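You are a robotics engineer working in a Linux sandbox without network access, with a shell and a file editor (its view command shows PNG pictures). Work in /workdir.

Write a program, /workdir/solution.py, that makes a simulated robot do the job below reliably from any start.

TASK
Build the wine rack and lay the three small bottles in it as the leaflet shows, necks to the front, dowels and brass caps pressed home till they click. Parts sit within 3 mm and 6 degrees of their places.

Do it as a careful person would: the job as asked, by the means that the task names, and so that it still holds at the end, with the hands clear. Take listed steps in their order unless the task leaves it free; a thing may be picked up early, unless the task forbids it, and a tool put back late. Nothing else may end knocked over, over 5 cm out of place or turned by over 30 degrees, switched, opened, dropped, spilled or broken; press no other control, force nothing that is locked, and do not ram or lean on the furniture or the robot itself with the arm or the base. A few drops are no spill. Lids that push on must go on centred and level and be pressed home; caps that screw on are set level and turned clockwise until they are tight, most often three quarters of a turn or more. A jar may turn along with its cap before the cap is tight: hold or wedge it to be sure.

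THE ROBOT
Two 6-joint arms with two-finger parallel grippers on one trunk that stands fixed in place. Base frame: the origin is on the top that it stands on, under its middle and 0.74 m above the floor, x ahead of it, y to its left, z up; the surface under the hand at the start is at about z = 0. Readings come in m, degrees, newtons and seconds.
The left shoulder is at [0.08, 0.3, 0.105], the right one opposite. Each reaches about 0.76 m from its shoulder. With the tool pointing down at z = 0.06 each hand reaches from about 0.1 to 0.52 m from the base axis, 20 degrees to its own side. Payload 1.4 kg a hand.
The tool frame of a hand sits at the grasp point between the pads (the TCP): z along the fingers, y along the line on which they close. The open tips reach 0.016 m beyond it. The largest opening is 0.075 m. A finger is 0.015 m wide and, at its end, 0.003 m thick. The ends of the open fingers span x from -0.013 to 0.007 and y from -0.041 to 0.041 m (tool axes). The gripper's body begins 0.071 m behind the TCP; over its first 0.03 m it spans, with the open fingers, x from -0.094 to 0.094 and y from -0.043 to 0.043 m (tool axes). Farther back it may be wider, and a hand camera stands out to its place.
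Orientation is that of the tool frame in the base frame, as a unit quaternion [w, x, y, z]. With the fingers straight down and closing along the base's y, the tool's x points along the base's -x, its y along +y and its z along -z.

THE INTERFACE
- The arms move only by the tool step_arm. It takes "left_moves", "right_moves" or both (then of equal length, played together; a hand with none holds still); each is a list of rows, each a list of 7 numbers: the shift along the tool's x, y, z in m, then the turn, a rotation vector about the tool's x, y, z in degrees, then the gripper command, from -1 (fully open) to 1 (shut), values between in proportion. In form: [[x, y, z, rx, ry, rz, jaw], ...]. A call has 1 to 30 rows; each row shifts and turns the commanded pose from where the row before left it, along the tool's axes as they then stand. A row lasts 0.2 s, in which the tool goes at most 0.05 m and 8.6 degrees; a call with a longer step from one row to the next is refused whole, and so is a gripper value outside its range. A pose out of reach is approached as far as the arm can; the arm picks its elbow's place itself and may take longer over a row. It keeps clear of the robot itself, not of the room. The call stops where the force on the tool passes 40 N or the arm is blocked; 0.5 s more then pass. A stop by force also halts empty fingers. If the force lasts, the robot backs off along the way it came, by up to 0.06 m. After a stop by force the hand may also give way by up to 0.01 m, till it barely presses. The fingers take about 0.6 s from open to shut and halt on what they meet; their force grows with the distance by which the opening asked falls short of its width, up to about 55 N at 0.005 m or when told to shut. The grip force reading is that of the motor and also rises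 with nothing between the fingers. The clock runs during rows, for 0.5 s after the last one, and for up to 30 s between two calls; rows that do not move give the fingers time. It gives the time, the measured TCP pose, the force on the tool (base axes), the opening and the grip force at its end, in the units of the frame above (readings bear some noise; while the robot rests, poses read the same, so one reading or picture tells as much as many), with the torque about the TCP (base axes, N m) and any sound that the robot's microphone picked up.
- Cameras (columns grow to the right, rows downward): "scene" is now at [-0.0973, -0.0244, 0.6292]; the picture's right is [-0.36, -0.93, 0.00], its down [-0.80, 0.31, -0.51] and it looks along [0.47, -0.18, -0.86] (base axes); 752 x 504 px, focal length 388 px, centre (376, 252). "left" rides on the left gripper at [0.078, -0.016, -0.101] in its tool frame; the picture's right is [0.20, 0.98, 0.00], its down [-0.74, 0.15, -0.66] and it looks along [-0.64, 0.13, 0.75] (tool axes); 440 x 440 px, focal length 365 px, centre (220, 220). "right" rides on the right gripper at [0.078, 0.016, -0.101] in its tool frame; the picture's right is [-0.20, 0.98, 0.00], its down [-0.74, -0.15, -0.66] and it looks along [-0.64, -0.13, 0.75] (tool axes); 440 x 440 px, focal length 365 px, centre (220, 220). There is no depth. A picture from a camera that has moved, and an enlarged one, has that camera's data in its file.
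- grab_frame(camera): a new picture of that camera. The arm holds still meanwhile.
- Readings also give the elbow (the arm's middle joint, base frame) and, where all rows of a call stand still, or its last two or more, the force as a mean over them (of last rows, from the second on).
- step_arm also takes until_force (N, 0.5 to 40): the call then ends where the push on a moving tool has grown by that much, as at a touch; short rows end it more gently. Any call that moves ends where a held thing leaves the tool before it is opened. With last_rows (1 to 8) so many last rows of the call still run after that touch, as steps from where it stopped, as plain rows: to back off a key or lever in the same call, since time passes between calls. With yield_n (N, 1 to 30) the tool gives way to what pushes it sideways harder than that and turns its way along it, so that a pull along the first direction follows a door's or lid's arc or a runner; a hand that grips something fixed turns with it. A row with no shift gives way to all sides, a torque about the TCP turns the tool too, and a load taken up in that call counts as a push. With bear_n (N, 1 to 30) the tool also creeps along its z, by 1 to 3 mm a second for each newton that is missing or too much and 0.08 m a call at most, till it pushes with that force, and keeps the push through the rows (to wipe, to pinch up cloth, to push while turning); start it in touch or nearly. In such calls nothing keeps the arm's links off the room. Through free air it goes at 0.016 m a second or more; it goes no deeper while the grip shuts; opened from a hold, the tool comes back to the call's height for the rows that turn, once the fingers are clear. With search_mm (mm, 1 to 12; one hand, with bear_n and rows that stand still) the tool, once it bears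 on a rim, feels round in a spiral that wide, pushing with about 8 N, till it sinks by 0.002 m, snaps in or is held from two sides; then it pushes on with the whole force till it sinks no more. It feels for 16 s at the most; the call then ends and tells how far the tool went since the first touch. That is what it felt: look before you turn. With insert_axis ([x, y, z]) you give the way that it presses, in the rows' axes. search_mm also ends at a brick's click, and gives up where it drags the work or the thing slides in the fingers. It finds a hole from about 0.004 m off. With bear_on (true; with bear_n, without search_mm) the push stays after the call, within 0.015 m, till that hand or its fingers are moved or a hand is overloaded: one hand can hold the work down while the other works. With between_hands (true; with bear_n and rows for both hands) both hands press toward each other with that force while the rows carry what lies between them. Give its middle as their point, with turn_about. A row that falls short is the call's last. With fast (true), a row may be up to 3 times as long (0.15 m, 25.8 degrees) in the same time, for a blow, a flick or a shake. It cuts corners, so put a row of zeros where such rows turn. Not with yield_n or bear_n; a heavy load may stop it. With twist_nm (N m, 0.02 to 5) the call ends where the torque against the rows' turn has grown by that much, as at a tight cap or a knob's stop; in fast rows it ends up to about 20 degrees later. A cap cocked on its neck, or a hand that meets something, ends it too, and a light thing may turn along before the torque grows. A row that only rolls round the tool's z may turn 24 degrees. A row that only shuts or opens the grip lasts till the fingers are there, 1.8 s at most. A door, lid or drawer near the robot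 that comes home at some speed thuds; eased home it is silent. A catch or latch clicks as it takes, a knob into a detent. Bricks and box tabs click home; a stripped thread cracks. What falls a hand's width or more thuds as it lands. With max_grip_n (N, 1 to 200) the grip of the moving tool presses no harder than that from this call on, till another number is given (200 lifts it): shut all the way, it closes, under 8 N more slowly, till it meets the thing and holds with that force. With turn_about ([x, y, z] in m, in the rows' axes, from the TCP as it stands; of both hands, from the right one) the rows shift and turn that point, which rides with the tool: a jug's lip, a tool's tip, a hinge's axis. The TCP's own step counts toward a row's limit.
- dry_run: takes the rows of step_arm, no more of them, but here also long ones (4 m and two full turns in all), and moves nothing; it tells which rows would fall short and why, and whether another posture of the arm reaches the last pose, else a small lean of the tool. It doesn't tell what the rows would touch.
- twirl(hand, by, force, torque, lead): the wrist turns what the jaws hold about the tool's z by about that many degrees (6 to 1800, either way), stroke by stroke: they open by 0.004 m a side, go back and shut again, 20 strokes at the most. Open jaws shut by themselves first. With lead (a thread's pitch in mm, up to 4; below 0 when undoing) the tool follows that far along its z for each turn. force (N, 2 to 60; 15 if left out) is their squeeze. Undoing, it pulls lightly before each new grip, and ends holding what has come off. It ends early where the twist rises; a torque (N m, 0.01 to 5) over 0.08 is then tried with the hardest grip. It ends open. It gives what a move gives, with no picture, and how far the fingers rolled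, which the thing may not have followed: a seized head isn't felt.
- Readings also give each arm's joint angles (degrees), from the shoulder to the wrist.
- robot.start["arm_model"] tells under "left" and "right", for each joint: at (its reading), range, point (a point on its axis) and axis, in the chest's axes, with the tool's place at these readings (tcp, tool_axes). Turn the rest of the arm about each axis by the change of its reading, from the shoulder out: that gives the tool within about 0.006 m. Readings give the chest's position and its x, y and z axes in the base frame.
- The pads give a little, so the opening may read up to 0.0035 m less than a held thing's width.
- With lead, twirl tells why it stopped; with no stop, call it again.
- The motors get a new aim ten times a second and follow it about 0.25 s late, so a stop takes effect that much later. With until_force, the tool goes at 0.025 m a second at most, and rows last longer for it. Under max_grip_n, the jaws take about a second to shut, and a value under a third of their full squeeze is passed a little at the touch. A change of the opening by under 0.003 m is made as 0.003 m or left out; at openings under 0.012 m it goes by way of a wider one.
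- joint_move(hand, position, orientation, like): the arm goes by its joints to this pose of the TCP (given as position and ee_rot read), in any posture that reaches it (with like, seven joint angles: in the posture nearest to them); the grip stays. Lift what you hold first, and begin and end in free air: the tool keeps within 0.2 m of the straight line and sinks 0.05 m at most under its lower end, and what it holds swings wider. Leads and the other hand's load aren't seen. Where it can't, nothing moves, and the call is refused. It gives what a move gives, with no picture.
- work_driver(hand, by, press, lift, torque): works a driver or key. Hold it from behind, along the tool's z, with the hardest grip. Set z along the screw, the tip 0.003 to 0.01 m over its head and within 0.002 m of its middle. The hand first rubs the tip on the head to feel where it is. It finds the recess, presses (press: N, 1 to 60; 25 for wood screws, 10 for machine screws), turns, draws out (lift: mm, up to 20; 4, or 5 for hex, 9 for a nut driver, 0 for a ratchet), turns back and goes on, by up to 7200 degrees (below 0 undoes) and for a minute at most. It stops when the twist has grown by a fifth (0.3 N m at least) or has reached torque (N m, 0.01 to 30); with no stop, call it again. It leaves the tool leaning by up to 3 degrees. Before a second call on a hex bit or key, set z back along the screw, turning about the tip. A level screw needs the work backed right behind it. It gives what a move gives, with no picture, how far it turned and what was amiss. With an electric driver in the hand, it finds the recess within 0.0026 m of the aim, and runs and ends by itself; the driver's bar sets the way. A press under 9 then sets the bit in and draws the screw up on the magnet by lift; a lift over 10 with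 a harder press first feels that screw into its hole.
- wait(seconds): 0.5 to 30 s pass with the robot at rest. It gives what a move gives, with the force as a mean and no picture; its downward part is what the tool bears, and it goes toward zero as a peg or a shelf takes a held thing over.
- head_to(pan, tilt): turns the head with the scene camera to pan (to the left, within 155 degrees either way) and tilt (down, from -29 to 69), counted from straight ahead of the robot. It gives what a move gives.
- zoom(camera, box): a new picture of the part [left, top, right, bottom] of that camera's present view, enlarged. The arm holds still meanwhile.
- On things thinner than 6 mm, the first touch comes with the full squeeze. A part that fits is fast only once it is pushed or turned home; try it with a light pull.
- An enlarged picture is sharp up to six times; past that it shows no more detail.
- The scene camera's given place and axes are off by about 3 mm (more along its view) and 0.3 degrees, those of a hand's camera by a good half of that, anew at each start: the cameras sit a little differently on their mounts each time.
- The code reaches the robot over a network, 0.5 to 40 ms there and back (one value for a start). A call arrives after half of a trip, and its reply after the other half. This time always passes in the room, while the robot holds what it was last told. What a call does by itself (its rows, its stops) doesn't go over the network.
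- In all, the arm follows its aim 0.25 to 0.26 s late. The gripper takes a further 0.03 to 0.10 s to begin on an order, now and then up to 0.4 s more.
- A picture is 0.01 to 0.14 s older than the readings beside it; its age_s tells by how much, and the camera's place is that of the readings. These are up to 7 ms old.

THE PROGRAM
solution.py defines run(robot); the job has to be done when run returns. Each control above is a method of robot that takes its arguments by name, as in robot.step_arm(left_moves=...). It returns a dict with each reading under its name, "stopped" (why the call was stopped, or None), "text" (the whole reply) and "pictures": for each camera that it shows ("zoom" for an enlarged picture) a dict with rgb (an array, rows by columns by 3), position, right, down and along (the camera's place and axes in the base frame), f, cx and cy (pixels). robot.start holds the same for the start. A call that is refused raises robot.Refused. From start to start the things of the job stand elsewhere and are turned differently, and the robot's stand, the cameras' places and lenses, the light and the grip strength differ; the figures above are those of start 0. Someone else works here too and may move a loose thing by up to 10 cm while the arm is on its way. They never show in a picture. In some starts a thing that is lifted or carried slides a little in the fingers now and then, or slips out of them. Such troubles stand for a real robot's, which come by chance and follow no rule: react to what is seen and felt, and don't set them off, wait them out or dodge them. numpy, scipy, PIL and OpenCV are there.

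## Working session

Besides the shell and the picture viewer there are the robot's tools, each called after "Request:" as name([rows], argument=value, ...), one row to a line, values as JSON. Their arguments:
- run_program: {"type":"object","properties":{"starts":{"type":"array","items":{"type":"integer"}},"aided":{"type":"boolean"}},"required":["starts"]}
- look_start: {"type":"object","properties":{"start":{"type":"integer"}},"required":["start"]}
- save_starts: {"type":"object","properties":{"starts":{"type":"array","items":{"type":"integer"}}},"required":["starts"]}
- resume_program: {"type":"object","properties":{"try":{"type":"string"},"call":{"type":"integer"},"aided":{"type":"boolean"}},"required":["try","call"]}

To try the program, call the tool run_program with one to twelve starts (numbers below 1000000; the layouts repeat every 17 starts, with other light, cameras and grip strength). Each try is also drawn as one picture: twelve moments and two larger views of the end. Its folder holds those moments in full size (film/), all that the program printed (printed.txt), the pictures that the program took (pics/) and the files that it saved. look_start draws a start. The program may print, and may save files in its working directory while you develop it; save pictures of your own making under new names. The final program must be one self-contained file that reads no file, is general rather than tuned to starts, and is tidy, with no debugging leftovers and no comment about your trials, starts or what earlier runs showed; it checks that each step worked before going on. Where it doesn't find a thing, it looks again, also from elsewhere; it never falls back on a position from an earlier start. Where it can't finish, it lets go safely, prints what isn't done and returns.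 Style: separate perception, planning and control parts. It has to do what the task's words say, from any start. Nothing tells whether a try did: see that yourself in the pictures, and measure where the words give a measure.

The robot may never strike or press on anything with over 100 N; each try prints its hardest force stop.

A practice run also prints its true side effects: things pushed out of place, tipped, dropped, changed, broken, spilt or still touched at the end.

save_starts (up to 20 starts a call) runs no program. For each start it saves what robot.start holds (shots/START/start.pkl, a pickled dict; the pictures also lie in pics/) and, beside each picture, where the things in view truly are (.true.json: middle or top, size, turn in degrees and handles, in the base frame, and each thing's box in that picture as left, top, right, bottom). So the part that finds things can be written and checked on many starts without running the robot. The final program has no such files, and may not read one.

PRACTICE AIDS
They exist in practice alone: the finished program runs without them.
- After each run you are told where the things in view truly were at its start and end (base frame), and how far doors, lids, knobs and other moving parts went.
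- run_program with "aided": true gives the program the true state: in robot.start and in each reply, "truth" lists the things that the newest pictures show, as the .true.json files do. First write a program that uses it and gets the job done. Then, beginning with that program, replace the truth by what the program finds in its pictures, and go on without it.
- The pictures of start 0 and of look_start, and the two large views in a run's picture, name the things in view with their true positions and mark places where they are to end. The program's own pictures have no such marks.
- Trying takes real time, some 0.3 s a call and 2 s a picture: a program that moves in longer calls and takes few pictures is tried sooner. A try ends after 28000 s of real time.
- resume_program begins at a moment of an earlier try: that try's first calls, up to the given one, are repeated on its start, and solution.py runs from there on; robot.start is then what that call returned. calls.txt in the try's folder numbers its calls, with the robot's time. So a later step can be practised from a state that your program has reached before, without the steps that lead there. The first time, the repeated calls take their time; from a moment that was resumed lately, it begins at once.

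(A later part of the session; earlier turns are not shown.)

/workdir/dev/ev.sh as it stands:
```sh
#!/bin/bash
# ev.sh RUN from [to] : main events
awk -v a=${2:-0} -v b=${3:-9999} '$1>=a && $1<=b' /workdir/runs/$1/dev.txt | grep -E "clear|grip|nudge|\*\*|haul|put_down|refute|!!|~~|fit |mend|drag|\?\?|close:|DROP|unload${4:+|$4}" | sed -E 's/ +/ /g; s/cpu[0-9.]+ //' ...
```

Request:
run_program(starts=[255,256,257,258,259,261,262,263], aided=true)

```text
start 255: the program ran to its end; ended at 1127 s after 817 calls; force stops 0; side effects: none; picture: runs/030_start255/film.png
truly, at the start (base frame, m): limestone plinth middle [0.203, -0.131, 0.008], turned -17.0 degrees; rack post middle [0.263, 0.218, 0.051], turned -90.0 degrees; rack post middle [0.263, 0.156, 0.051], turned -90.0 degrees; rack post middle [0.263, 0.094, 0.051], turned -90.0 degrees; rack post middle [0.371, -0.019, 0.042], turned 98.0 degrees; two bottle back rail middle [0.313, 0.125, 0.019], turned -90.0 degrees; two bottle neck rail middle [0.361, 0.125, 0.025], turned -90.0 degrees; one bottle back rail middle [0.409, 0.125, 0.019], turned -90.0 degrees; one bottle neck rail middle [0.457, 0.125, 0.025], turned -90.0 degrees; small merlot bottle middle [0.375, -0.425, 0.043], turned -90.0 degrees; small chardonnay bottle middle [0.375, -0.345, 0.043], turned -90.0 degrees; beech dowel middle [0.212, 0.218, 0.035], turned -90.0 degrees; brass post cap middle [0.206, -0.335, 0.02], turned -15.0 degrees; beech dowel middle [0.212, 0.156, 0.035], turned -90.0 degrees; beech dowel middle [0.212, 0.094, 0.035], turned -90.0 degrees; beech dowel middle [0.212, 0.032, 0.035], turned -90.0 degrees
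truly, at the end (base frame, m): limestone plinth middle [0.293, -0.151, 0.008], turned 87.0 degrees; rack post middle [0.238, -0.052, 0.078], turned -121.0 degrees; rack post middle [0.356, -0.059, 0.078], turned -105.0 degrees; rack post middle [0.349, -0.249, 0.078], turned -151.0 degrees; rack post middle [0.227, -0.243, 0.078], turned 50.0 degrees; two bottle back rail middle [0.353, -0.154, 0.026], turned -92.0 degrees; two bottle neck rail middle [0.233, -0.148, 0.032], turned -93.0 degrees; one bottle back rail middle [0.353, -0.154, 0.096], turned -92.0 degrees; one bottle neck rail middle [0.232, -0.147, 0.102], turned -93.0 degrees; small merlot bottle middle [0.294, -0.15, 0.12], turned -93.0 degrees; small rose bottle middle [0.295, -0.114, 0.05], turned -93.0 degrees; small chardonnay bottle middle [0.291, -0.188, 0.05], turned -93.0 degrees; brass post cap middle [0.356, -0.059, 0.117], turned 75.0 degrees; brass post cap middle [0.238, -0.052, 0.117], turned 30.0 degrees; brass post cap middle [0.349, -0.249, 0.117], turned -29.0 degrees; brass post cap middle [0.227, -0.243, 0.117], turned -59.0 degrees
Trouble: the post slipped out.
Trouble: the dowel slipped out.
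Trouble: the top back rail slipped out.
done 19 troubles 3 t 1126.7 cpu 136 MB 349

start 256: the program ran to its end; ended at 1030 s after 788 calls; force stops 0; side effects: none; picture: runs/030_start256/film.png
truly, at the start (base frame, m): limestone plinth middle [0.355, -0.158, 0.008], turned -170.0 degrees; rack post middle [0.263, 0.218, 0.051], turned -90.0 degrees; rack post middle [0.248, 0.165, 0.051], turned 100.0 degrees; rack post middle [0.252, 0.113, 0.051], turned 44.0 degrees; rack post middle [0.188, -0.043, 0.042], turned 64.0 degrees; two bottle back rail middle [0.313, 0.125, 0.019], turned -90.0 degrees; two bottle neck rail middle [0.366, 0.114, 0.025], turned -91.0 degrees; one bottle back rail middle [0.409, 0.125, 0.019], turned -90.0 degrees; one bottle neck rail middle [0.474, 0.233, 0.025], turned 97.0 degrees; small merlot bottle middle [0.375, -0.425, 0.043], turned -90.0 degrees; small chardonnay bottle middle [0.375, -0.345, 0.043], turned -90.0 degrees; beech dowel middle [0.212, 0.218, 0.035], turned -90.0 degrees; brass post cap middle [0.223, -0.332, 0.02], turned -90.0 degrees; beech dowel middle [0.212, 0.156, 0.035], turned -90.0 degrees; beech dowel middle [0.212, 0.094, 0.035], turned -90.0 degrees; beech dowel middle [0.194, 0.011, 0.015], turned 22.0 degrees
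truly, at the end (base frame, m): limestone plinth middle [0.296, -0.15, 0.008], turned -90.0 degrees; rack post middle [0.236, -0.245, 0.078], turned 180.0 degrees; rack post middle [0.235, -0.055, 0.078], turned 71.0 degrees; rack post middle [0.357, -0.245, 0.078], turned -90.0 degrees; rack post middle [0.354, -0.055, 0.078], turned 49.0 degrees; two bottle back rail middle [0.356, -0.149, 0.026], turned -90.0 degrees; two bottle neck rail middle [0.236, -0.151, 0.032], turned -90.0 degrees; one bottle back rail middle [0.355, -0.15, 0.096], turned -89.0 degrees; one bottle neck rail middle [0.235, -0.15, 0.102], turned 90.0 degrees; small merlot bottle middle [0.295, -0.15, 0.12], turned -90.0 degrees; small rose bottle middle [0.295, -0.113, 0.05], turned -89.0 degrees; small chardonnay bottle middle [0.297, -0.187, 0.05], turned -89.0 degrees; brass post cap middle [0.354, -0.055, 0.117], turned 0.0 degrees; brass post cap middle [0.357, -0.245, 0.117], turned -15.0 degrees; brass post cap middle [0.235, -0.055, 0.117], turned 15.0 degrees; brass post cap middle [0.236, -0.245, 0.117], turned 45.0 degrees
Trouble: the dowel slipped out.
Trouble: the dowel cannot be set down as it is held.
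Trouble: the low back rail slipped out.
Trouble: the post slipped out.
done 19 troubles 4 t 1030.2 cpu 118 MB 357

start 257: the program ran to its end; ended at 1055 s after 747 calls; force stops 0; side effects: none; picture: runs/030_start257/film.png
truly, at the start (base frame, m): limestone plinth middle [0.31, -0.161, 0.008], turned 158.0 degrees; rack post middle [0.263, 0.218, 0.051], turned -90.0 degrees; rack post middle [0.263, 0.156, 0.051], turned -90.0 degrees; rack post middle [0.263, 0.094, 0.051], turned -90.0 degrees; rack post middle [0.265, -0.047, 0.025], turned -10.0 degrees; two bottle back rail middle [0.313, 0.125, 0.019], turned -90.0 degrees; two bottle neck rail middle [0.361, 0.125, 0.025], turned -90.0 degrees; one bottle back rail middle [0.409, 0.125, 0.019], turned -90.0 degrees; one bottle neck rail middle [0.457, 0.125, 0.025], turned -90.0 degrees; small merlot bottle middle [0.375, -0.425, 0.043], turned -90.0 degrees; small chardonnay bottle middle [0.375, -0.345, 0.043], turned -90.0 degrees; beech dowel middle [0.212, 0.218, 0.035], turned -90.0 degrees; brass post cap middle [0.223, -0.332, 0.02], turned -90.0 degrees; beech dowel middle [0.212, 0.156, 0.035], turned -90.0 degrees; beech dowel middle [0.212, 0.094, 0.035], turned -90.0 degrees; beech dowel middle [0.193, -0.035, 0.006], turned 67.0 degrees
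truly, at the end (base frame, m): limestone plinth middle [0.294, -0.149, 0.008], turned -92.0 degrees; rack post middle [0.232, -0.242, 0.078], turned -180.0 degrees; rack post middle [0.353, -0.246, 0.078], turned -151.0 degrees; rack post middle [0.356, -0.056, 0.078], turned -106.0 degrees; rack post middle [0.237, -0.053, 0.078], turned 125.0 degrees; two bottle back rail middle [0.354, -0.151, 0.026], turned -91.0 degrees; two bottle neck rail middle [0.234, -0.148, 0.032], turned -92.0 degrees; one bottle back rail middle [0.354, -0.151, 0.096], turned -91.0 degrees; one bottle neck rail middle [0.235, -0.147, 0.102], turned -92.0 degrees; small merlot bottle middle [0.295, -0.149, 0.12], turned -92.0 degrees; small rose bottle middle [0.294, -0.113, 0.05], turned -92.0 degrees; small chardonnay bottle middle [0.293, -0.187, 0.05], turned -92.0 degrees; brass post cap middle [0.356, -0.056, 0.117], turned 2.0 degrees; brass post cap middle [0.237, -0.053, 0.117], turned 15.0 degrees; brass post cap middle [0.353, -0.246, 0.117], turned -137.0 degrees; brass post cap middle [0.232, -0.242, 0.117], turned -45.0 degrees
Trouble: the post slipped out.
Trouble: the dowel slipped out.
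Trouble: the top back rail slipped out.
done 19 troubles 3 t 1055.3 cpu 129 MB 312

start 258: the program ran to its end; ended at 941 s after 694 calls; force stops 0; side effects: none; picture: runs/030_start258/film.png
truly, at the start (base frame, m): limestone plinth middle [0.311, -0.185, 0.008], turned -177.0 degrees; rack post middle [0.263, 0.218, 0.051], turned -90.0 degrees; rack post middle [0.262, 0.175, 0.051], turned -124.0 degrees; rack post middle [0.263, 0.094, 0.051], turned -90.0 degrees; rack post middle [0.399, -0.053, 0.042], turned -104.0 degrees; two bottle back rail middle [0.318, 0.218, 0.019], turned 93.0 degrees; two bottle neck rail middle [0.361, 0.125, 0.025], turned -90.0 degrees; one bottle back rail middle [0.409, 0.125, 0.019], turned -90.0 degrees; one bottle neck rail middle [0.463, 0.139, 0.025], turned -96.0 degrees; small merlot bottle middle [0.368, -0.432, 0.043], turned -93.0 degrees; small chardonnay bottle middle [0.373, -0.352, 0.043], turned -93.0 degrees; beech dowel middle [0.212, 0.218, 0.035], turned -90.0 degrees; brass post cap middle [0.222, -0.33, 0.02], turned -93.0 degrees; beech dowel middle [0.212, 0.156, 0.035], turned -90.0 degrees; beech dowel middle [0.212, 0.094, 0.035], turned -90.0 degrees; beech dowel middle [0.212, 0.032, 0.035], turned -90.0 degrees
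truly, at the end (base frame, m): limestone plinth middle [0.291, -0.152, 0.008], turned -92.0 degrees; rack post middle [0.227, -0.244, 0.078], turned 178.0 degrees; rack post middle [0.349, -0.249, 0.078], turned -139.0 degrees; rack post middle [0.353, -0.058, 0.078], turned -105.0 degrees; rack post middle [0.235, -0.054, 0.078], turned 172.0 degrees; two bottle back rail middle [0.351, -0.154, 0.026], turned 88.0 degrees; two bottle neck rail middle [0.231, -0.15, 0.032], turned -92.0 degrees; one bottle back rail middle [0.351, -0.154, 0.096], turned -91.0 degrees; one bottle neck rail middle [0.231, -0.149, 0.102], turned -92.0 degrees; small merlot bottle middle [0.29, -0.151, 0.12], turned -92.0 degrees; small rose bottle middle [0.293, -0.115, 0.05], turned -92.0 degrees; small chardonnay bottle middle [0.291, -0.189, 0.05], turned -92.0 degrees; brass post cap middle [0.353, -0.058, 0.117], turned -3.0 degrees; brass post cap middle [0.235, -0.054, 0.117], turned 12.0 degrees; brass post cap middle [0.349, -0.249, 0.117], turned -33.0 degrees; brass post cap middle [0.227, -0.244, 0.117], turned -18.0 degrees
Trouble: the post slipped out.
Trouble: the dowel slipped out.
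Trouble: the low neck rail slipped out.
done 19 troubles 3 t 941.0 cpu 104 MB 290

start 259: the program ran to its end; ended at 913 s after 686 calls; force stops 0; side effects: none; picture: runs/030_start259/film.png
truly, at the start (base frame, m): limestone plinth middle [0.296, -0.207, 0.008], turned -86.0 degrees; rack post middle [0.257, 0.147, 0.051], turned -87.0 degrees; rack post middle [0.255, 0.089, 0.051], turned 19.0 degrees; rack post middle [0.176, 0.173, 0.042], turned 20.0 degrees; rack post middle [0.241, -0.09, 0.026], turned 70.0 degrees; two bottle back rail middle [0.313, 0.075, 0.019], turned -90.0 degrees; two bottle neck rail middle [0.361, 0.075, 0.025], turned -90.0 degrees; one bottle back rail middle [0.409, 0.075, 0.019], turned -90.0 degrees; one bottle neck rail middle [0.457, 0.075, 0.025], turned -90.0 degrees; small merlot bottle middle [0.375, -0.471, 0.043], turned -89.0 degrees; small rose bottle middle [0.376, -0.551, 0.043], turned -89.0 degrees; small chardonnay bottle middle [0.373, -0.391, 0.043], turned -89.0 degrees; beech dowel middle [0.212, 0.168, 0.035], turned -90.0 degrees; beech dowel middle [0.212, 0.106, 0.035], turned -90.0 degrees; beech dowel middle [0.212, 0.044, 0.035], turned -90.0 degrees; brass post cap middle [0.223, -0.505, 0.02], turned -89.0 degrees
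truly, at the end (base frame, m): limestone plinth middle [0.297, -0.207, 0.008], turned -86.0 degrees; rack post middle [0.364, -0.298, 0.078], turned -177.0 degrees; rack post middle [0.349, -0.108, 0.078], turned -12.0 degrees; rack post middle [0.229, -0.117, 0.078], turned -10.0 degrees; rack post middle [0.243, -0.306, 0.078], turned -14.0 degrees; two bottle back rail middle [0.356, -0.203, 0.026], turned -86.0 degrees; two bottle neck rail middle [0.236, -0.212, 0.032], turned -86.0 degrees; one bottle back rail middle [0.357, -0.203, 0.096], turned -86.0 degrees; one bottle neck rail middle [0.236, -0.212, 0.102], turned -86.0 degrees; small merlot bottle middle [0.296, -0.207, 0.12], turned -86.0 degrees; small rose bottle middle [0.294, -0.171, 0.05], turned -86.0 degrees; small chardonnay bottle middle [0.3, -0.244, 0.05], turned -86.0 degrees; brass post cap middle [0.349, -0.108, 0.117], turned 164.0 degrees; brass post cap middle [0.364, -0.298, 0.117], turned -44.0 degrees; brass post cap middle [0.229, -0.117, 0.117], turned 16.0 degrees; brass post cap middle [0.243, -0.306, 0.117], turned -74.0 degrees
Trouble: the dowel slipped out.
Trouble: the low back rail slipped out.
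Trouble: the post slipped out.
Trouble: the fingers did not get down to the top neck rail.
done 19 troubles 4 t 912.7 cpu 104 MB 288

start 261: the program ran to its end; ended at 1122 s after 838 calls; force stops 0; side effects: none; picture: runs/030_start261/film.png
truly, at the start (base frame, m): limestone plinth middle [0.199, -0.111, 0.008], turned 10.0 degrees; rack post middle [0.263, 0.218, 0.051], turned -90.0 degrees; rack post middle [0.257, 0.163, 0.051], turned -67.0 degrees; rack post middle [0.263, 0.094, 0.051], turned -90.0 degrees; rack post middle [0.263, 0.032, 0.051], turned -90.0 degrees; two bottle back rail middle [0.313, 0.125, 0.019], turned -90.0 degrees; two bottle neck rail middle [0.361, 0.125, 0.025], turned -90.0 degrees; one bottle back rail middle [0.409, 0.125, 0.019], turned -90.0 degrees; one bottle neck rail middle [0.457, 0.125, 0.025], turned -90.0 degrees; small merlot bottle middle [0.375, -0.425, 0.043], turned -90.0 degrees; small rose bottle middle [0.375, -0.505, 0.043], turned -90.0 degrees; small chardonnay bottle middle [0.375, -0.345, 0.043], turned -90.0 degrees; beech dowel middle [0.212, 0.218, 0.035], turned -90.0 degrees; brass post cap middle [0.223, -0.332, 0.02], turned -90.0 degrees; beech dowel middle [0.212, 0.156, 0.035], turned -90.0 degrees; beech dowel middle [0.212, 0.094, 0.035], turned -90.0 degrees
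truly, at the end (base frame, m): limestone plinth middle [0.294, -0.15, 0.008], turned 90.0 degrees; rack post middle [0.234, -0.246, 0.078], turned 179.0 degrees; rack post middle [0.235, -0.056, 0.078], turned -96.0 degrees; rack post middle [0.356, -0.245, 0.078], turned -162.0 degrees; rack post middle [0.352, -0.055, 0.078], turned -105.0 degrees; two bottle back rail middle [0.354, -0.15, 0.026], turned -89.0 degrees; two bottle neck rail middle [0.234, -0.15, 0.032], turned -90.0 degrees; one bottle back rail middle [0.354, -0.15, 0.096], turned -89.0 degrees; one bottle neck rail middle [0.235, -0.151, 0.102], turned -90.0 degrees; small merlot bottle middle [0.295, -0.15, 0.12], turned -90.0 degrees; small rose bottle middle [0.294, -0.113, 0.05], turned -90.0 degrees; small chardonnay bottle middle [0.294, -0.187, 0.05], turned -90.0 degrees; brass post cap middle [0.352, -0.055, 0.117], turned 0.0 degrees; brass post cap middle [0.356, -0.245, 0.117], turned -15.0 degrees; brass post cap middle [0.235, -0.056, 0.117], turned 87.0 degrees; brass post cap middle [0.234, -0.246, 0.117], turned -13.0 degrees
Trouble: the dowel slipped out.
Trouble: the low back rail slipped out.
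Trouble: the post slipped out.
done 19 troubles 3 t 1121.7 cpu 131 MB 353

start 262: the program ran to its end; ended at 860 s after 562 calls; force stops 1, the hardest at 40 N; side effects: none; picture: runs/030_start262/film.png
truly, at the start (base frame, m): limestone plinth middle [0.307, -0.161, 0.008], turned -91.0 degrees; rack post middle [0.263, 0.218, 0.051], turned -90.0 degrees; rack post middle [0.263, 0.156, 0.051], turned -90.0 degrees; rack post middle [0.175, 0.163, 0.042], turned 69.0 degrees; rack post middle [0.257, -0.04, 0.027], turned -179.0 degrees; two bottle back rail middle [0.313, 0.125, 0.019], turned -90.0 degrees; two bottle neck rail middle [0.361, 0.125, 0.025], turned -90.0 degrees; one bottle back rail middle [0.409, 0.125, 0.019], turned -90.0 degrees; one bottle neck rail middle [0.465, 0.188, 0.025], turned 87.0 degrees; small merlot bottle middle [0.375, -0.425, 0.043], turned -90.0 degrees; small chardonnay bottle middle [0.375, -0.345, 0.043], turned -90.0 degrees; beech dowel middle [0.212, 0.218, 0.035], turned -90.0 degrees; brass post cap middle [0.223, -0.332, 0.02], turned -90.0 degrees; beech dowel middle [0.212, 0.156, 0.035], turned -90.0 degrees; beech dowel middle [0.158, 0.099, 0.006], turned 2.0 degrees; beech dowel middle [0.212, 0.032, 0.035], turned -90.0 degrees
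truly, at the end (base frame, m): limestone plinth middle [0.307, -0.16, 0.008], turned -91.0 degrees; rack post middle [0.263, 0.218, 0.051], turned -90.0 degrees; rack post middle [0.263, 0.156, 0.051], turned -90.0 degrees; rack post middle [0.175, 0.163, 0.042], turned 69.0 degrees; rack post middle [0.252, 0.028, 0.051], turned -101.0 degrees; two bottle back rail middle [0.313, 0.125, 0.019], turned -90.0 degrees; two bottle neck rail middle [0.361, 0.125, 0.025], turned -90.0 degrees; one bottle back rail middle [0.409, 0.125, 0.019], turned -90.0 degrees; one bottle neck rail middle [0.465, 0.188, 0.025], turned 87.0 degrees; small merlot bottle middle [0.375, -0.425, 0.043], turned -90.0 degrees; small rose bottle middle [0.375, -0.505, 0.043], turned -90.0 degrees; small chardonnay bottle middle [0.375, -0.345, 0.043], turned -90.0 degrees; beech dowel middle [0.365, -0.257, 0.028], turned -149.0 degrees; brass post cap middle [0.223, -0.332, 0.02], turned -90.0 degrees; beech dowel middle [0.37, -0.067, 0.028], turned -134.0 degrees; brass post cap middle [0.223, -0.394, 0.02], turned -90.0 degrees
Trouble: the fingers did not get down to the post.
Trouble: the dowel slipped out.
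Trouble: the dowel cannot be set down as it is held.
Trouble: the fingers did not get down to the dowel.
Trouble: the fingers did not get down to the dowel.
Trouble: the fingers did not get down to the dowel.
Trouble: the fingers did not get down to the dowel.
Trouble: the dowel cannot be set down as it is held.
Trouble: the fingers did not get down to the dowel.
Trouble: stopped in row 6 (left hand): the force on the tool passed its limit at 40 N (the readings are from after the stop); the commanded pose is now the measured one.
Trouble: the arm fell short.
Trouble: no free way.
Trouble: no free way.
Trouble: no free way.
Trouble: no free way.
Trouble: no free way.
Trouble: no free way.
Trouble: no free way.
Trouble: no free way.
Not done: a dowel is not in its place.
Not done: a dowel is not in its place.
Not done: a low back rail is not in its place.
Not done: a low neck rail is not in its place.
Not done: a rose is not in its place.
Not done: a chardonnay is not in its place.
Not done: a post is not in its place.
Not done: a post is not in its place.
Not done: a post is not in its place.
Not done: a post is not in its place.
Not done: a top back rail is not in its place.
Not done: a top neck rail is not in its place.
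Not done: a cap is not in its place.
Not done: a cap is not in its place.
Not done: a cap is not in its place.
Not done: a cap is not in its place.
Not done: a merlot is not in its place.
done 2 troubles 20 t 859.8 cpu 185 MB 289

start 263: the program ran to its end; ended at 1140 s after 824 calls; force stops 0; side effects: none; picture: runs/030_start263/film.png
truly, at the start (base frame, m): limestone plinth middle [0.228, -0.125, 0.008], turned -174.0 degrees; rack post middle [0.264, 0.217, 0.051], turned -92.0 degrees; rack post middle [0.262, 0.155, 0.051], turned -92.0 degrees; rack post middle [0.248, 0.084, 0.051], turned -89.0 degrees; rack post middle [0.25, 0.004, 0.051], turned 80.0 degrees; two bottle back rail middle [0.31, 0.122, 0.019], turned -92.0 degrees; two bottle neck rail middle [0.358, 0.12, 0.025], turned -92.0 degrees; one bottle back rail middle [0.406, 0.118, 0.019], turned -92.0 degrees; one bottle neck rail middle [0.454, 0.116, 0.025], turned -92.0 degrees; small merlot bottle middle [0.367, -0.413, 0.043], turned -86.0 degrees; small chardonnay bottle middle [0.362, -0.334, 0.043], turned -86.0 degrees; beech dowel middle [0.213, 0.219, 0.035], turned -92.0 degrees; brass post cap middle [0.21, -0.33, 0.02], turned -86.0 degrees; beech dowel middle [0.211, 0.157, 0.035], turned -92.0 degrees; beech dowel middle [0.208, 0.095, 0.035], turned -92.0 degrees; beech dowel middle [0.235, 0.04, 0.015], turned -46.0 degrees
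truly, at the end (base frame, m): limestone plinth middle [0.29, -0.147, 0.008], turned -91.0 degrees; rack post middle [0.35, -0.242, 0.078], turned 176.0 degrees; rack post middle [0.232, -0.051, 0.078], turned -108.0 degrees; rack post middle [0.229, -0.241, 0.078], turned -145.0 degrees; rack post middle [0.35, -0.052, 0.078], turned 66.0 degrees; two bottle back rail middle [0.35, -0.148, 0.026], turned 90.0 degrees; two bottle neck rail middle [0.231, -0.147, 0.032], turned -91.0 degrees; one bottle back rail middle [0.35, -0.147, 0.096], turned -89.0 degrees; one bottle neck rail middle [0.23, -0.146, 0.102], turned -91.0 degrees; small merlot bottle middle [0.289, -0.147, 0.12], turned -91.0 degrees; small rose bottle middle [0.29, -0.11, 0.05], turned -90.0 degrees; small chardonnay bottle middle [0.29, -0.184, 0.05], turned -90.0 degrees; brass post cap middle [0.35, -0.052, 0.117], turned 4.0 degrees; brass post cap middle [0.232, -0.051, 0.117], turned 34.0 degrees; brass post cap middle [0.35, -0.242, 0.117], turned 50.0 degrees; brass post cap middle [0.229, -0.241, 0.117], turned -41.0 degrees
Trouble: the dowel slipped out.
Trouble: the low back rail slipped out.
Trouble: the post slipped out.
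done 19 troubles 3 t 1139.5 cpu 141 MB 352
```

```bash
cd /workdir/dev; ls ../runs/030_start262 | grep -v -E "^(v|state)[0-9]" ; ls ../runs/030_start262/film; ./ev.sh 030_start262 0 470 'inspect|survey' | cut -c1-170
```

```text
calls.txt
dev.txt
film
film.png
log.pkl
pics
printed.txt
solution.py
start.pkl
00_0s.png
01_59s.png
02_98s.png
03_141s.png
04_201s.png
05_277s.png
06_347s.png
07_443s.png
08_571s.png
09_690s.png
10_744s.png
11_860s.png
1 1s survey
18 46s survey: lost [] plinth [ 4. -3.9 0. ] post1 [ 5. -2.9 -1. ] post0 [ 4.7 -3.1 -1. ] post2 [ 4.6 -2.8 -1. ] post3 [ 5.6 -3.7 -2.6] low_back [ 4.6 -3.4 -0. 
36 71s clear post3[261 -44 27]
36 71s inspect post3[261 -44 27]
46 86s inspect: post3[261 -44 27] err [ 4.4 -3.5 -0.2]
46 86s grip post3[261 -44 27] hold(right lean -29 x 0 z 45 slack 7 cost 0.7 head 90 roll 0)
52 96s ** the fingers did not get down to the post
54 98s survey
70 114s survey: lost [] plinth [ 4.4 -4.5 0.1] post1 [ 5.4 -3. -0.9] post0 [ 5. -3.2 -0.9] post2 [ 5. -2.9 -1. ] post3 [ 4.5 -3.5 -0.1] low_back [ 5. -3.5 -0.1]
70 114s clear post3[261 -43 27]
70 114s inspect post3[261 -43 27]
79 130s inspect: post3[261 -43 27] err [ 4.4 -3.4 -0. ]
79 130s grip post3[261 -43 27] hold(right lean -40 x 5 z 40 slack 9 cost 1.0 head 90 roll 0)
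86 141s close: F [ 1.4 -1.1 4.3] gap 22.7 tool [262. -39.5 30.4]
88 143s put_down right 
99 157s grip dowel1[217 28 35] hold(right lean 14 x 0 z 37 slack 7 cost 0.5 head 60 roll 0)
106 169s close: F [-0.5 0.4 4.2] gap 10.6 tool [217.2 28.2 47.1]
108 171s fit right place(dowel -95 60)
109 172s DROP dowel1[217 28 81] at [284.5 -16.9 186.7]
110 175s ** the dowel slipped out
112 178s survey
126 193s survey: lost [] plinth [ 4.2 -4.5 0.2] post1 [ 5.3 -3.1 -1. ] post0 [ 5.1 -3.3 -0.9] post2 [ 5. -3. -0.9] post3 [ 3.8 -4.4 -0.6] low_back [ 4.9 -3.6 -0
126 193s grip dowel0[217 153 35] hold(right lean 14 x 0 z 37 slack 7 cost 1.3 head 75 roll 0)
133 206s close: F [3.2 1.7 1.2] gap 10.4 tool [216.3 153.6 48.7]
135 208s fit right place(dowel -95 60)
159 236s !! heard: snap
163 240s grip dowel3[217 215 35] hold(right lean 25 x 0 z 37 slack 9 cost 2.2 head 75 roll 0)
174 254s close: F [ -2.7 -12.3 1. ] gap 10.4 tool [216.3 213.2 44.9]
176 256s fit right place(dowel 95 60)
191 276s !! heard: snap
195 280s inspect dowel1[244 -13 13]
207 299s inspect: dowel1[244 -12 12] 
207 299s grip dowel1[244 -12 12] hold(right lean -70 x 11 z 38 slack 9 cost 0.8 head 62 roll 0)
212 310s close: F [-0.7 1.5 4. ] gap 10.4 tool [237.3 -26.3 19.1]
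214 312s put_down right 
225 325s grip dowel1[163 -26 5] hold(left lean -52 x 10 z 38 slack 9 cost 0.4 head -90 roll 0)
234 346s close: F [2. 2.1 4.6] gap 10.4 tool [162.6 -15. 17.2]
236 347s put_down left 
236 347s ** the dowel cannot be set down as it is held
238 350s put_down left 
249 362s survey
263 377s survey: lost [] plinth [ 4.2 -4.1 0.3] post1 [ 5.6 -2.7 -0.9] post0 [ 5.3 -2.8 -0.9] post2 [ 5.2 -2.6 -0.9] post3 [ 4.3 -4. -0.7] low_back [ 5.1 -3.2 -
263 377s inspect dowel1[166 -28 6]
273 395s inspect: dowel1[166 -29 6] 
273 395s grip dowel1[166 -29 6] hold(right lean -52 x 10 z 38 slack 9 cost 1.7 head 89 roll 0)
278 404s ** the fingers did not get down to the dowel
280 407s survey
296 422s survey: lost [] plinth [ 4.2 -4.1 0.4] post1 [ 5.5 -2.7 -0.9] post0 [ 5.2 -2.8 -0.9] post2 [ 5.2 -2.6 -0.8] post3 [ 4.4 -3.3 -0.7] low_back [ 5.1 -3.2 
296 422s inspect dowel1[166 -29 6]
305 438s inspect: dowel1[166 -29 6] 
305 438s grip dowel1[166 -29 6] hold(left lean -52 x 10 z 38 slack 9 cost 3.2 head -90 roll 0)
312 455s ** the fingers did not get down to the dowel
314 458s survey
328 472s survey: lost [] plinth [ 4.2 -4.1 0.4] post1 [ 5.5 -2.7 -0.9] post0 [ 5.2 -2.8 -0.9] post2 [ 5.2 -2.6 -0.8] post3 [ 4.5 -3.2 -0.7] low_back [ 5.1 -3.2 
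328 472s inspect dowel1[166 -29 6]
337 489s inspect: dowel1[166 -29 6] 
337 489s grip dowel1[166 -29 6] hold(right lean -46 x 10 z 38 slack 9 cost 4.5 head 89 roll 0)
342 498s ** the fingers did not get down to the dowel
344 500s survey
359 515s survey: lost [] plinth [ 4.2 -4.1 0.4] post1 [ 5.5 -2.7 -0.9] post0 [ 5.3 -2.8 -0.9] post2 [ 5.2 -2.6 -0.8] post3 [ 4.4 -3.1 -0.7] low_back [ 5.1 -3.1 
359 515s nudge dowel1[166 -29 6] hold(right lean -88 x 14 z -8 slack 0 cost 0.0 head 90 roll 0) 
370 560s survey
385 577s survey: lost [] plinth [ 4.2 -4.1 0.4] post1 [ 5.5 -2.7 -0.9] post0 [ 5.2 -2.8 -0.9] post2 [ 5.2 -2.6 -0.8] post3 [ 4.6 -3.1 -0.8] low_back [ 5.1 -3.2 
385 577s inspect dowel1[167 -47 6]
394 593s inspect: dowel1[167 -47 6] 
394 593s grip dowel1[167 -47 6] hold(right lean -52 x 10 z 38 slack 9 cost 5.3 head 91 roll 0)
400 606s ** the fingers did not get down to the dowel
402 608s survey
416 623s survey: lost [] plinth [ 4.2 -4.1 0.5] post1 [ 5.5 -2.7 -0.9] post0 [ 5.2 -2.8 -0.8] post2 [ 5.2 -2.6 -0.7] post3 [ 4.5 -3.1 -0.7] low_back [ 5.1 -3.1 
416 623s inspect dowel1[167 -47 6]
427 641s inspect: dowel1[167 -47 6] 
427 641s grip dowel1[167 -47 6] hold(left lean -52 x 10 z 38 slack 9 cost 6.0 head -88 roll 0)
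437 664s close: F [-0.4 -0.6 5.1] gap 10.4 tool [169.6 -37.1 17.5]
439 665s ~~ refit dowel1 held 0.57 [ 0.2 -5.2 6.9] [-0.1 -6.5 -0.1]
439 665s put_down left 
439 665s ** the dowel cannot be set down as it is held
441 668s put_down left 
452 681s survey
467 696s survey: lost [] plinth [ 4.2 -3.9 0.4] post1 [ 5.6 -2.5 -0.9] post0 [ 5.3 -2.6 -0.8] post2 [ 5.2 -2.4 -0.7] post3 [ 4.6 -2.9 -0.7] low_back [ 5.1 -2.9 
467 696s inspect dowel1[165 -58 6]
```

```bash
cd /workdir/dev; awk '$1>=225 && $1<=240 || $1>=273 && $1<=279 || $1>=305 && $1<=313' ../runs/030_start262/dev.txt | cut -c1-200; cat calls.py; python calls.py 030_start262 274 279; python calls.py 030_start262 308 313;  python calls.py 030_start262 48 53
```

```text
225 325s     look right f364 n12 cpu0.2 dowel1 0.89 d[-2.  -1.5 -0.2]
225 325s   == advance 2 cpu 56 plinth [ 4.5 -4.4  0.2] post1 [ 5.7 -3.  -0.9] post0 [ 5.5 -3.2 -0.9] post2 [ 5.1 -3.  -0.9] post3 [ 4.1 -5.2 -0.6] low_back [ 5.1 -3.6 -0.1] low_neck [ 5.2 -3.7 -0.2] t
225 325s    grip dowel1[163 -26   5] hold(left lean -52 x 10 z 38 slack 9 cost 0.4 head -90 roll 0)
231 342s      look left f364 n11 cpu0.2 parts_board 0.52|bottle_board 0.59|cap2 0.46
234 346s      close: F [2.  2.1 4.6] gap 10.4 tool [162.6 -15.   17.2]
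236 347s     look left f364 n10 cpu0.1 parts_board 0.56|bottle_board 0.60|merlot 0.48|dowel1 0.48 d[-0.8 -0.7  0.9]
236 347s       inhand [10.7  0.1 36.1] lean -52.1 roll -0.0 
236 347s   put_down left 
236 347s    **  the dowel cannot be set down as it is held
236 347s  free_hands
238 350s   put_down left 
273 395s     look scene f2284 n1 cpu0.0 dowel2 0.90
273 395s    inspect: dowel1[166 -29   6] 
273 395s    grip dowel1[166 -29   6] hold(right lean -52 x 10 z 38 slack 9 cost 1.7 head 89 roll 0)
276 402s      look right f364 n13 cpu0.1 
278 404s     **  the fingers did not get down to the dowel
278 404s  free_hands
305 438s     look scene f2284 n1 cpu0.0 dowel2 0.90
305 438s    inspect: dowel1[166 -29   6] 
305 438s    grip dowel1[166 -29   6] hold(left lean -52 x 10 z 38 slack 9 cost 3.2 head -90 roll 0)
310 452s      look left f364 n12 cpu0.1 parts_board 0.55|rose 0.46|cap2 0.46
312 455s     **  the fingers did not get down to the dowel
312 455s  free_hands
"""calls.py RUN [a b] : without a range, the calls with notable texts; with one, those calls in short"""
import sys, numpy as np
from replay import load_log
np.set_printoptions(precision=1, suppress=True, linewidth=200)
log = load_log('/workdir/runs/' + sys.argv[1])
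for n, name, kw, r in log:
    notable = [l[:260] for l in r['text'].splitlines() if any(w in l for w in ('reach', 'short', 'left the', 'blocked', 'thud', 'slip', 'slid')) ]
    if len(sys.argv) > 2:
        if int(sys.argv[2]) <= n <= int(sys.argv[3]):
            hand = kw.get('hand') or ('left' if 'left_moves' in kw else 'right')
            print(n, name, hand, 'rows', len(kw.get(hand + '_moves', [])), *([np.array(r[hand + '_position']) * 1e3, np.array(r[hand + '_joint angles']), np.array(r[hand + '_force']), r[hand + '_finger_gap']] if 't' in r else []), r.get('stopped') or '', *notable)
    elif notable or r.get('stopped'): print(n, name, r.get('stopped') or '', *notable)
274 joint_move right rows 0 [159.7 -38.3  41.9] [ 67.3   3.3   0.  119.7  45.1  87.1   0.8] [ 1.3 -0.9  2.9] 0.0294 
275 step_arm right rows 10 [166.  -48.4  59.8] [ 59.1 -17.9   0.  138.7  27.5  70.9 -23.1] [1.2 6.  2.5] 0.0294 
276 grab_frame right rows 0 
277 step_arm right rows 6 [160.3 -52.7  14.5] [ 59.6 -12.9   0.  145.6  17.4  70.8 -22.6] [ 1.6 -5.  10.3] 0.0294 
278 step_arm right rows 1 [160.3 -52.6  14.5] [ 59.6 -12.9   0.  145.6  17.4  70.9 -22.5] [ 1.6 -5.4 11.6] 0.0294 
279 step_arm right rows 2 [160.8 -52.8  14.7] [ 59.6 -12.9   0.  145.6  17.5  70.9 -22.6] [-0.7 -3.1  0. ] 0.0294 
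308 joint_move left rows 0 [278.6 407.3 224.7] [-25.4 -20.3   0.  100.4  69.4  91.   -0.3] [ 3.7 -0.4  4.3] 0.0302 
309 step_arm left rows 22 [164.1  -5.9  60.1] [ 65.5  -7.7   0.  131.7  21.6  74.  -18.5] [0.7 1.3 3.7] 0.0302 
310 grab_frame right rows 0 
311 step_arm left rows 6 [160.2  -3.5  16.2] [ 65.6  -3.1   0.  138.3  11.1  73.7 -18. ] [ 1.2  3.1 10.8] 0.0302 
312 step_arm left rows 1 [160.2  -3.5  16.2] [ 65.6  -3.1   0.  138.3  11.1  73.7 -18. ] [ 1.1  2.8 10.6] 0.0302 
313 step_arm left rows 2 [160.9  -3.   16.3] [ 65.6  -3.1   0.  138.3  11.2  73.7 -18.1] [0.2 1.3 0.9] 0.0302 
48 step_arm right rows 3 [254.2 -47.3  79.3] [ 51.2   9.7   0.  103.5  55.1  87.9   1.3] [ 0.5 -1.5  3.1] 0.0381 
49 step_arm right rows 12 [258.8 -50.7  68.7] [ 42.1  -2.    0.  122.1  36.6  62.5 -40.3] [-0.8  1.2  2.6] 0.0381 
50 grab_frame right rows 0 
51 step_arm right rows 6 [253.4 -53.   30.1] [ 42.6   0.5   0.  129.1  27.5  62.8 -39.4] [ 1.5 -4.5 10.6] 0.0381 
52 step_arm right rows 1 [253.4 -52.9  30. ] [ 42.6   0.5   0.  129.1  27.5  62.8 -39.4] [ 2.  -4.7 10.9] 0.0381 
53 step_arm right rows 2 [253.4 -53.   30.4] [ 42.5   0.4   0.  129.   27.6  62.7 -39.4] [-1.3 -4.5  1.6] 0.0381 
```

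```bash
cd /workdir; ls; wc -l src/*
```

```text
__pycache__
dev
layouts.txt
mont.py
pics
runs
shots
solution.py
src
src_bak6
src_bak7
src_bak8
src_bak9
start0
   276 src/10_geometry.py
   181 src/20_models.py
   168 src/30_pictures.py
   250 src/40_belief.py
   147 src/50_search.py
   288 src/55_bench.py
   435 src/60_plan.py
   231 src/70_arm.py
    52 src/75_eyes.py
   326 src/80_skills.py
   244 src/90_job.py
  2598 total
```

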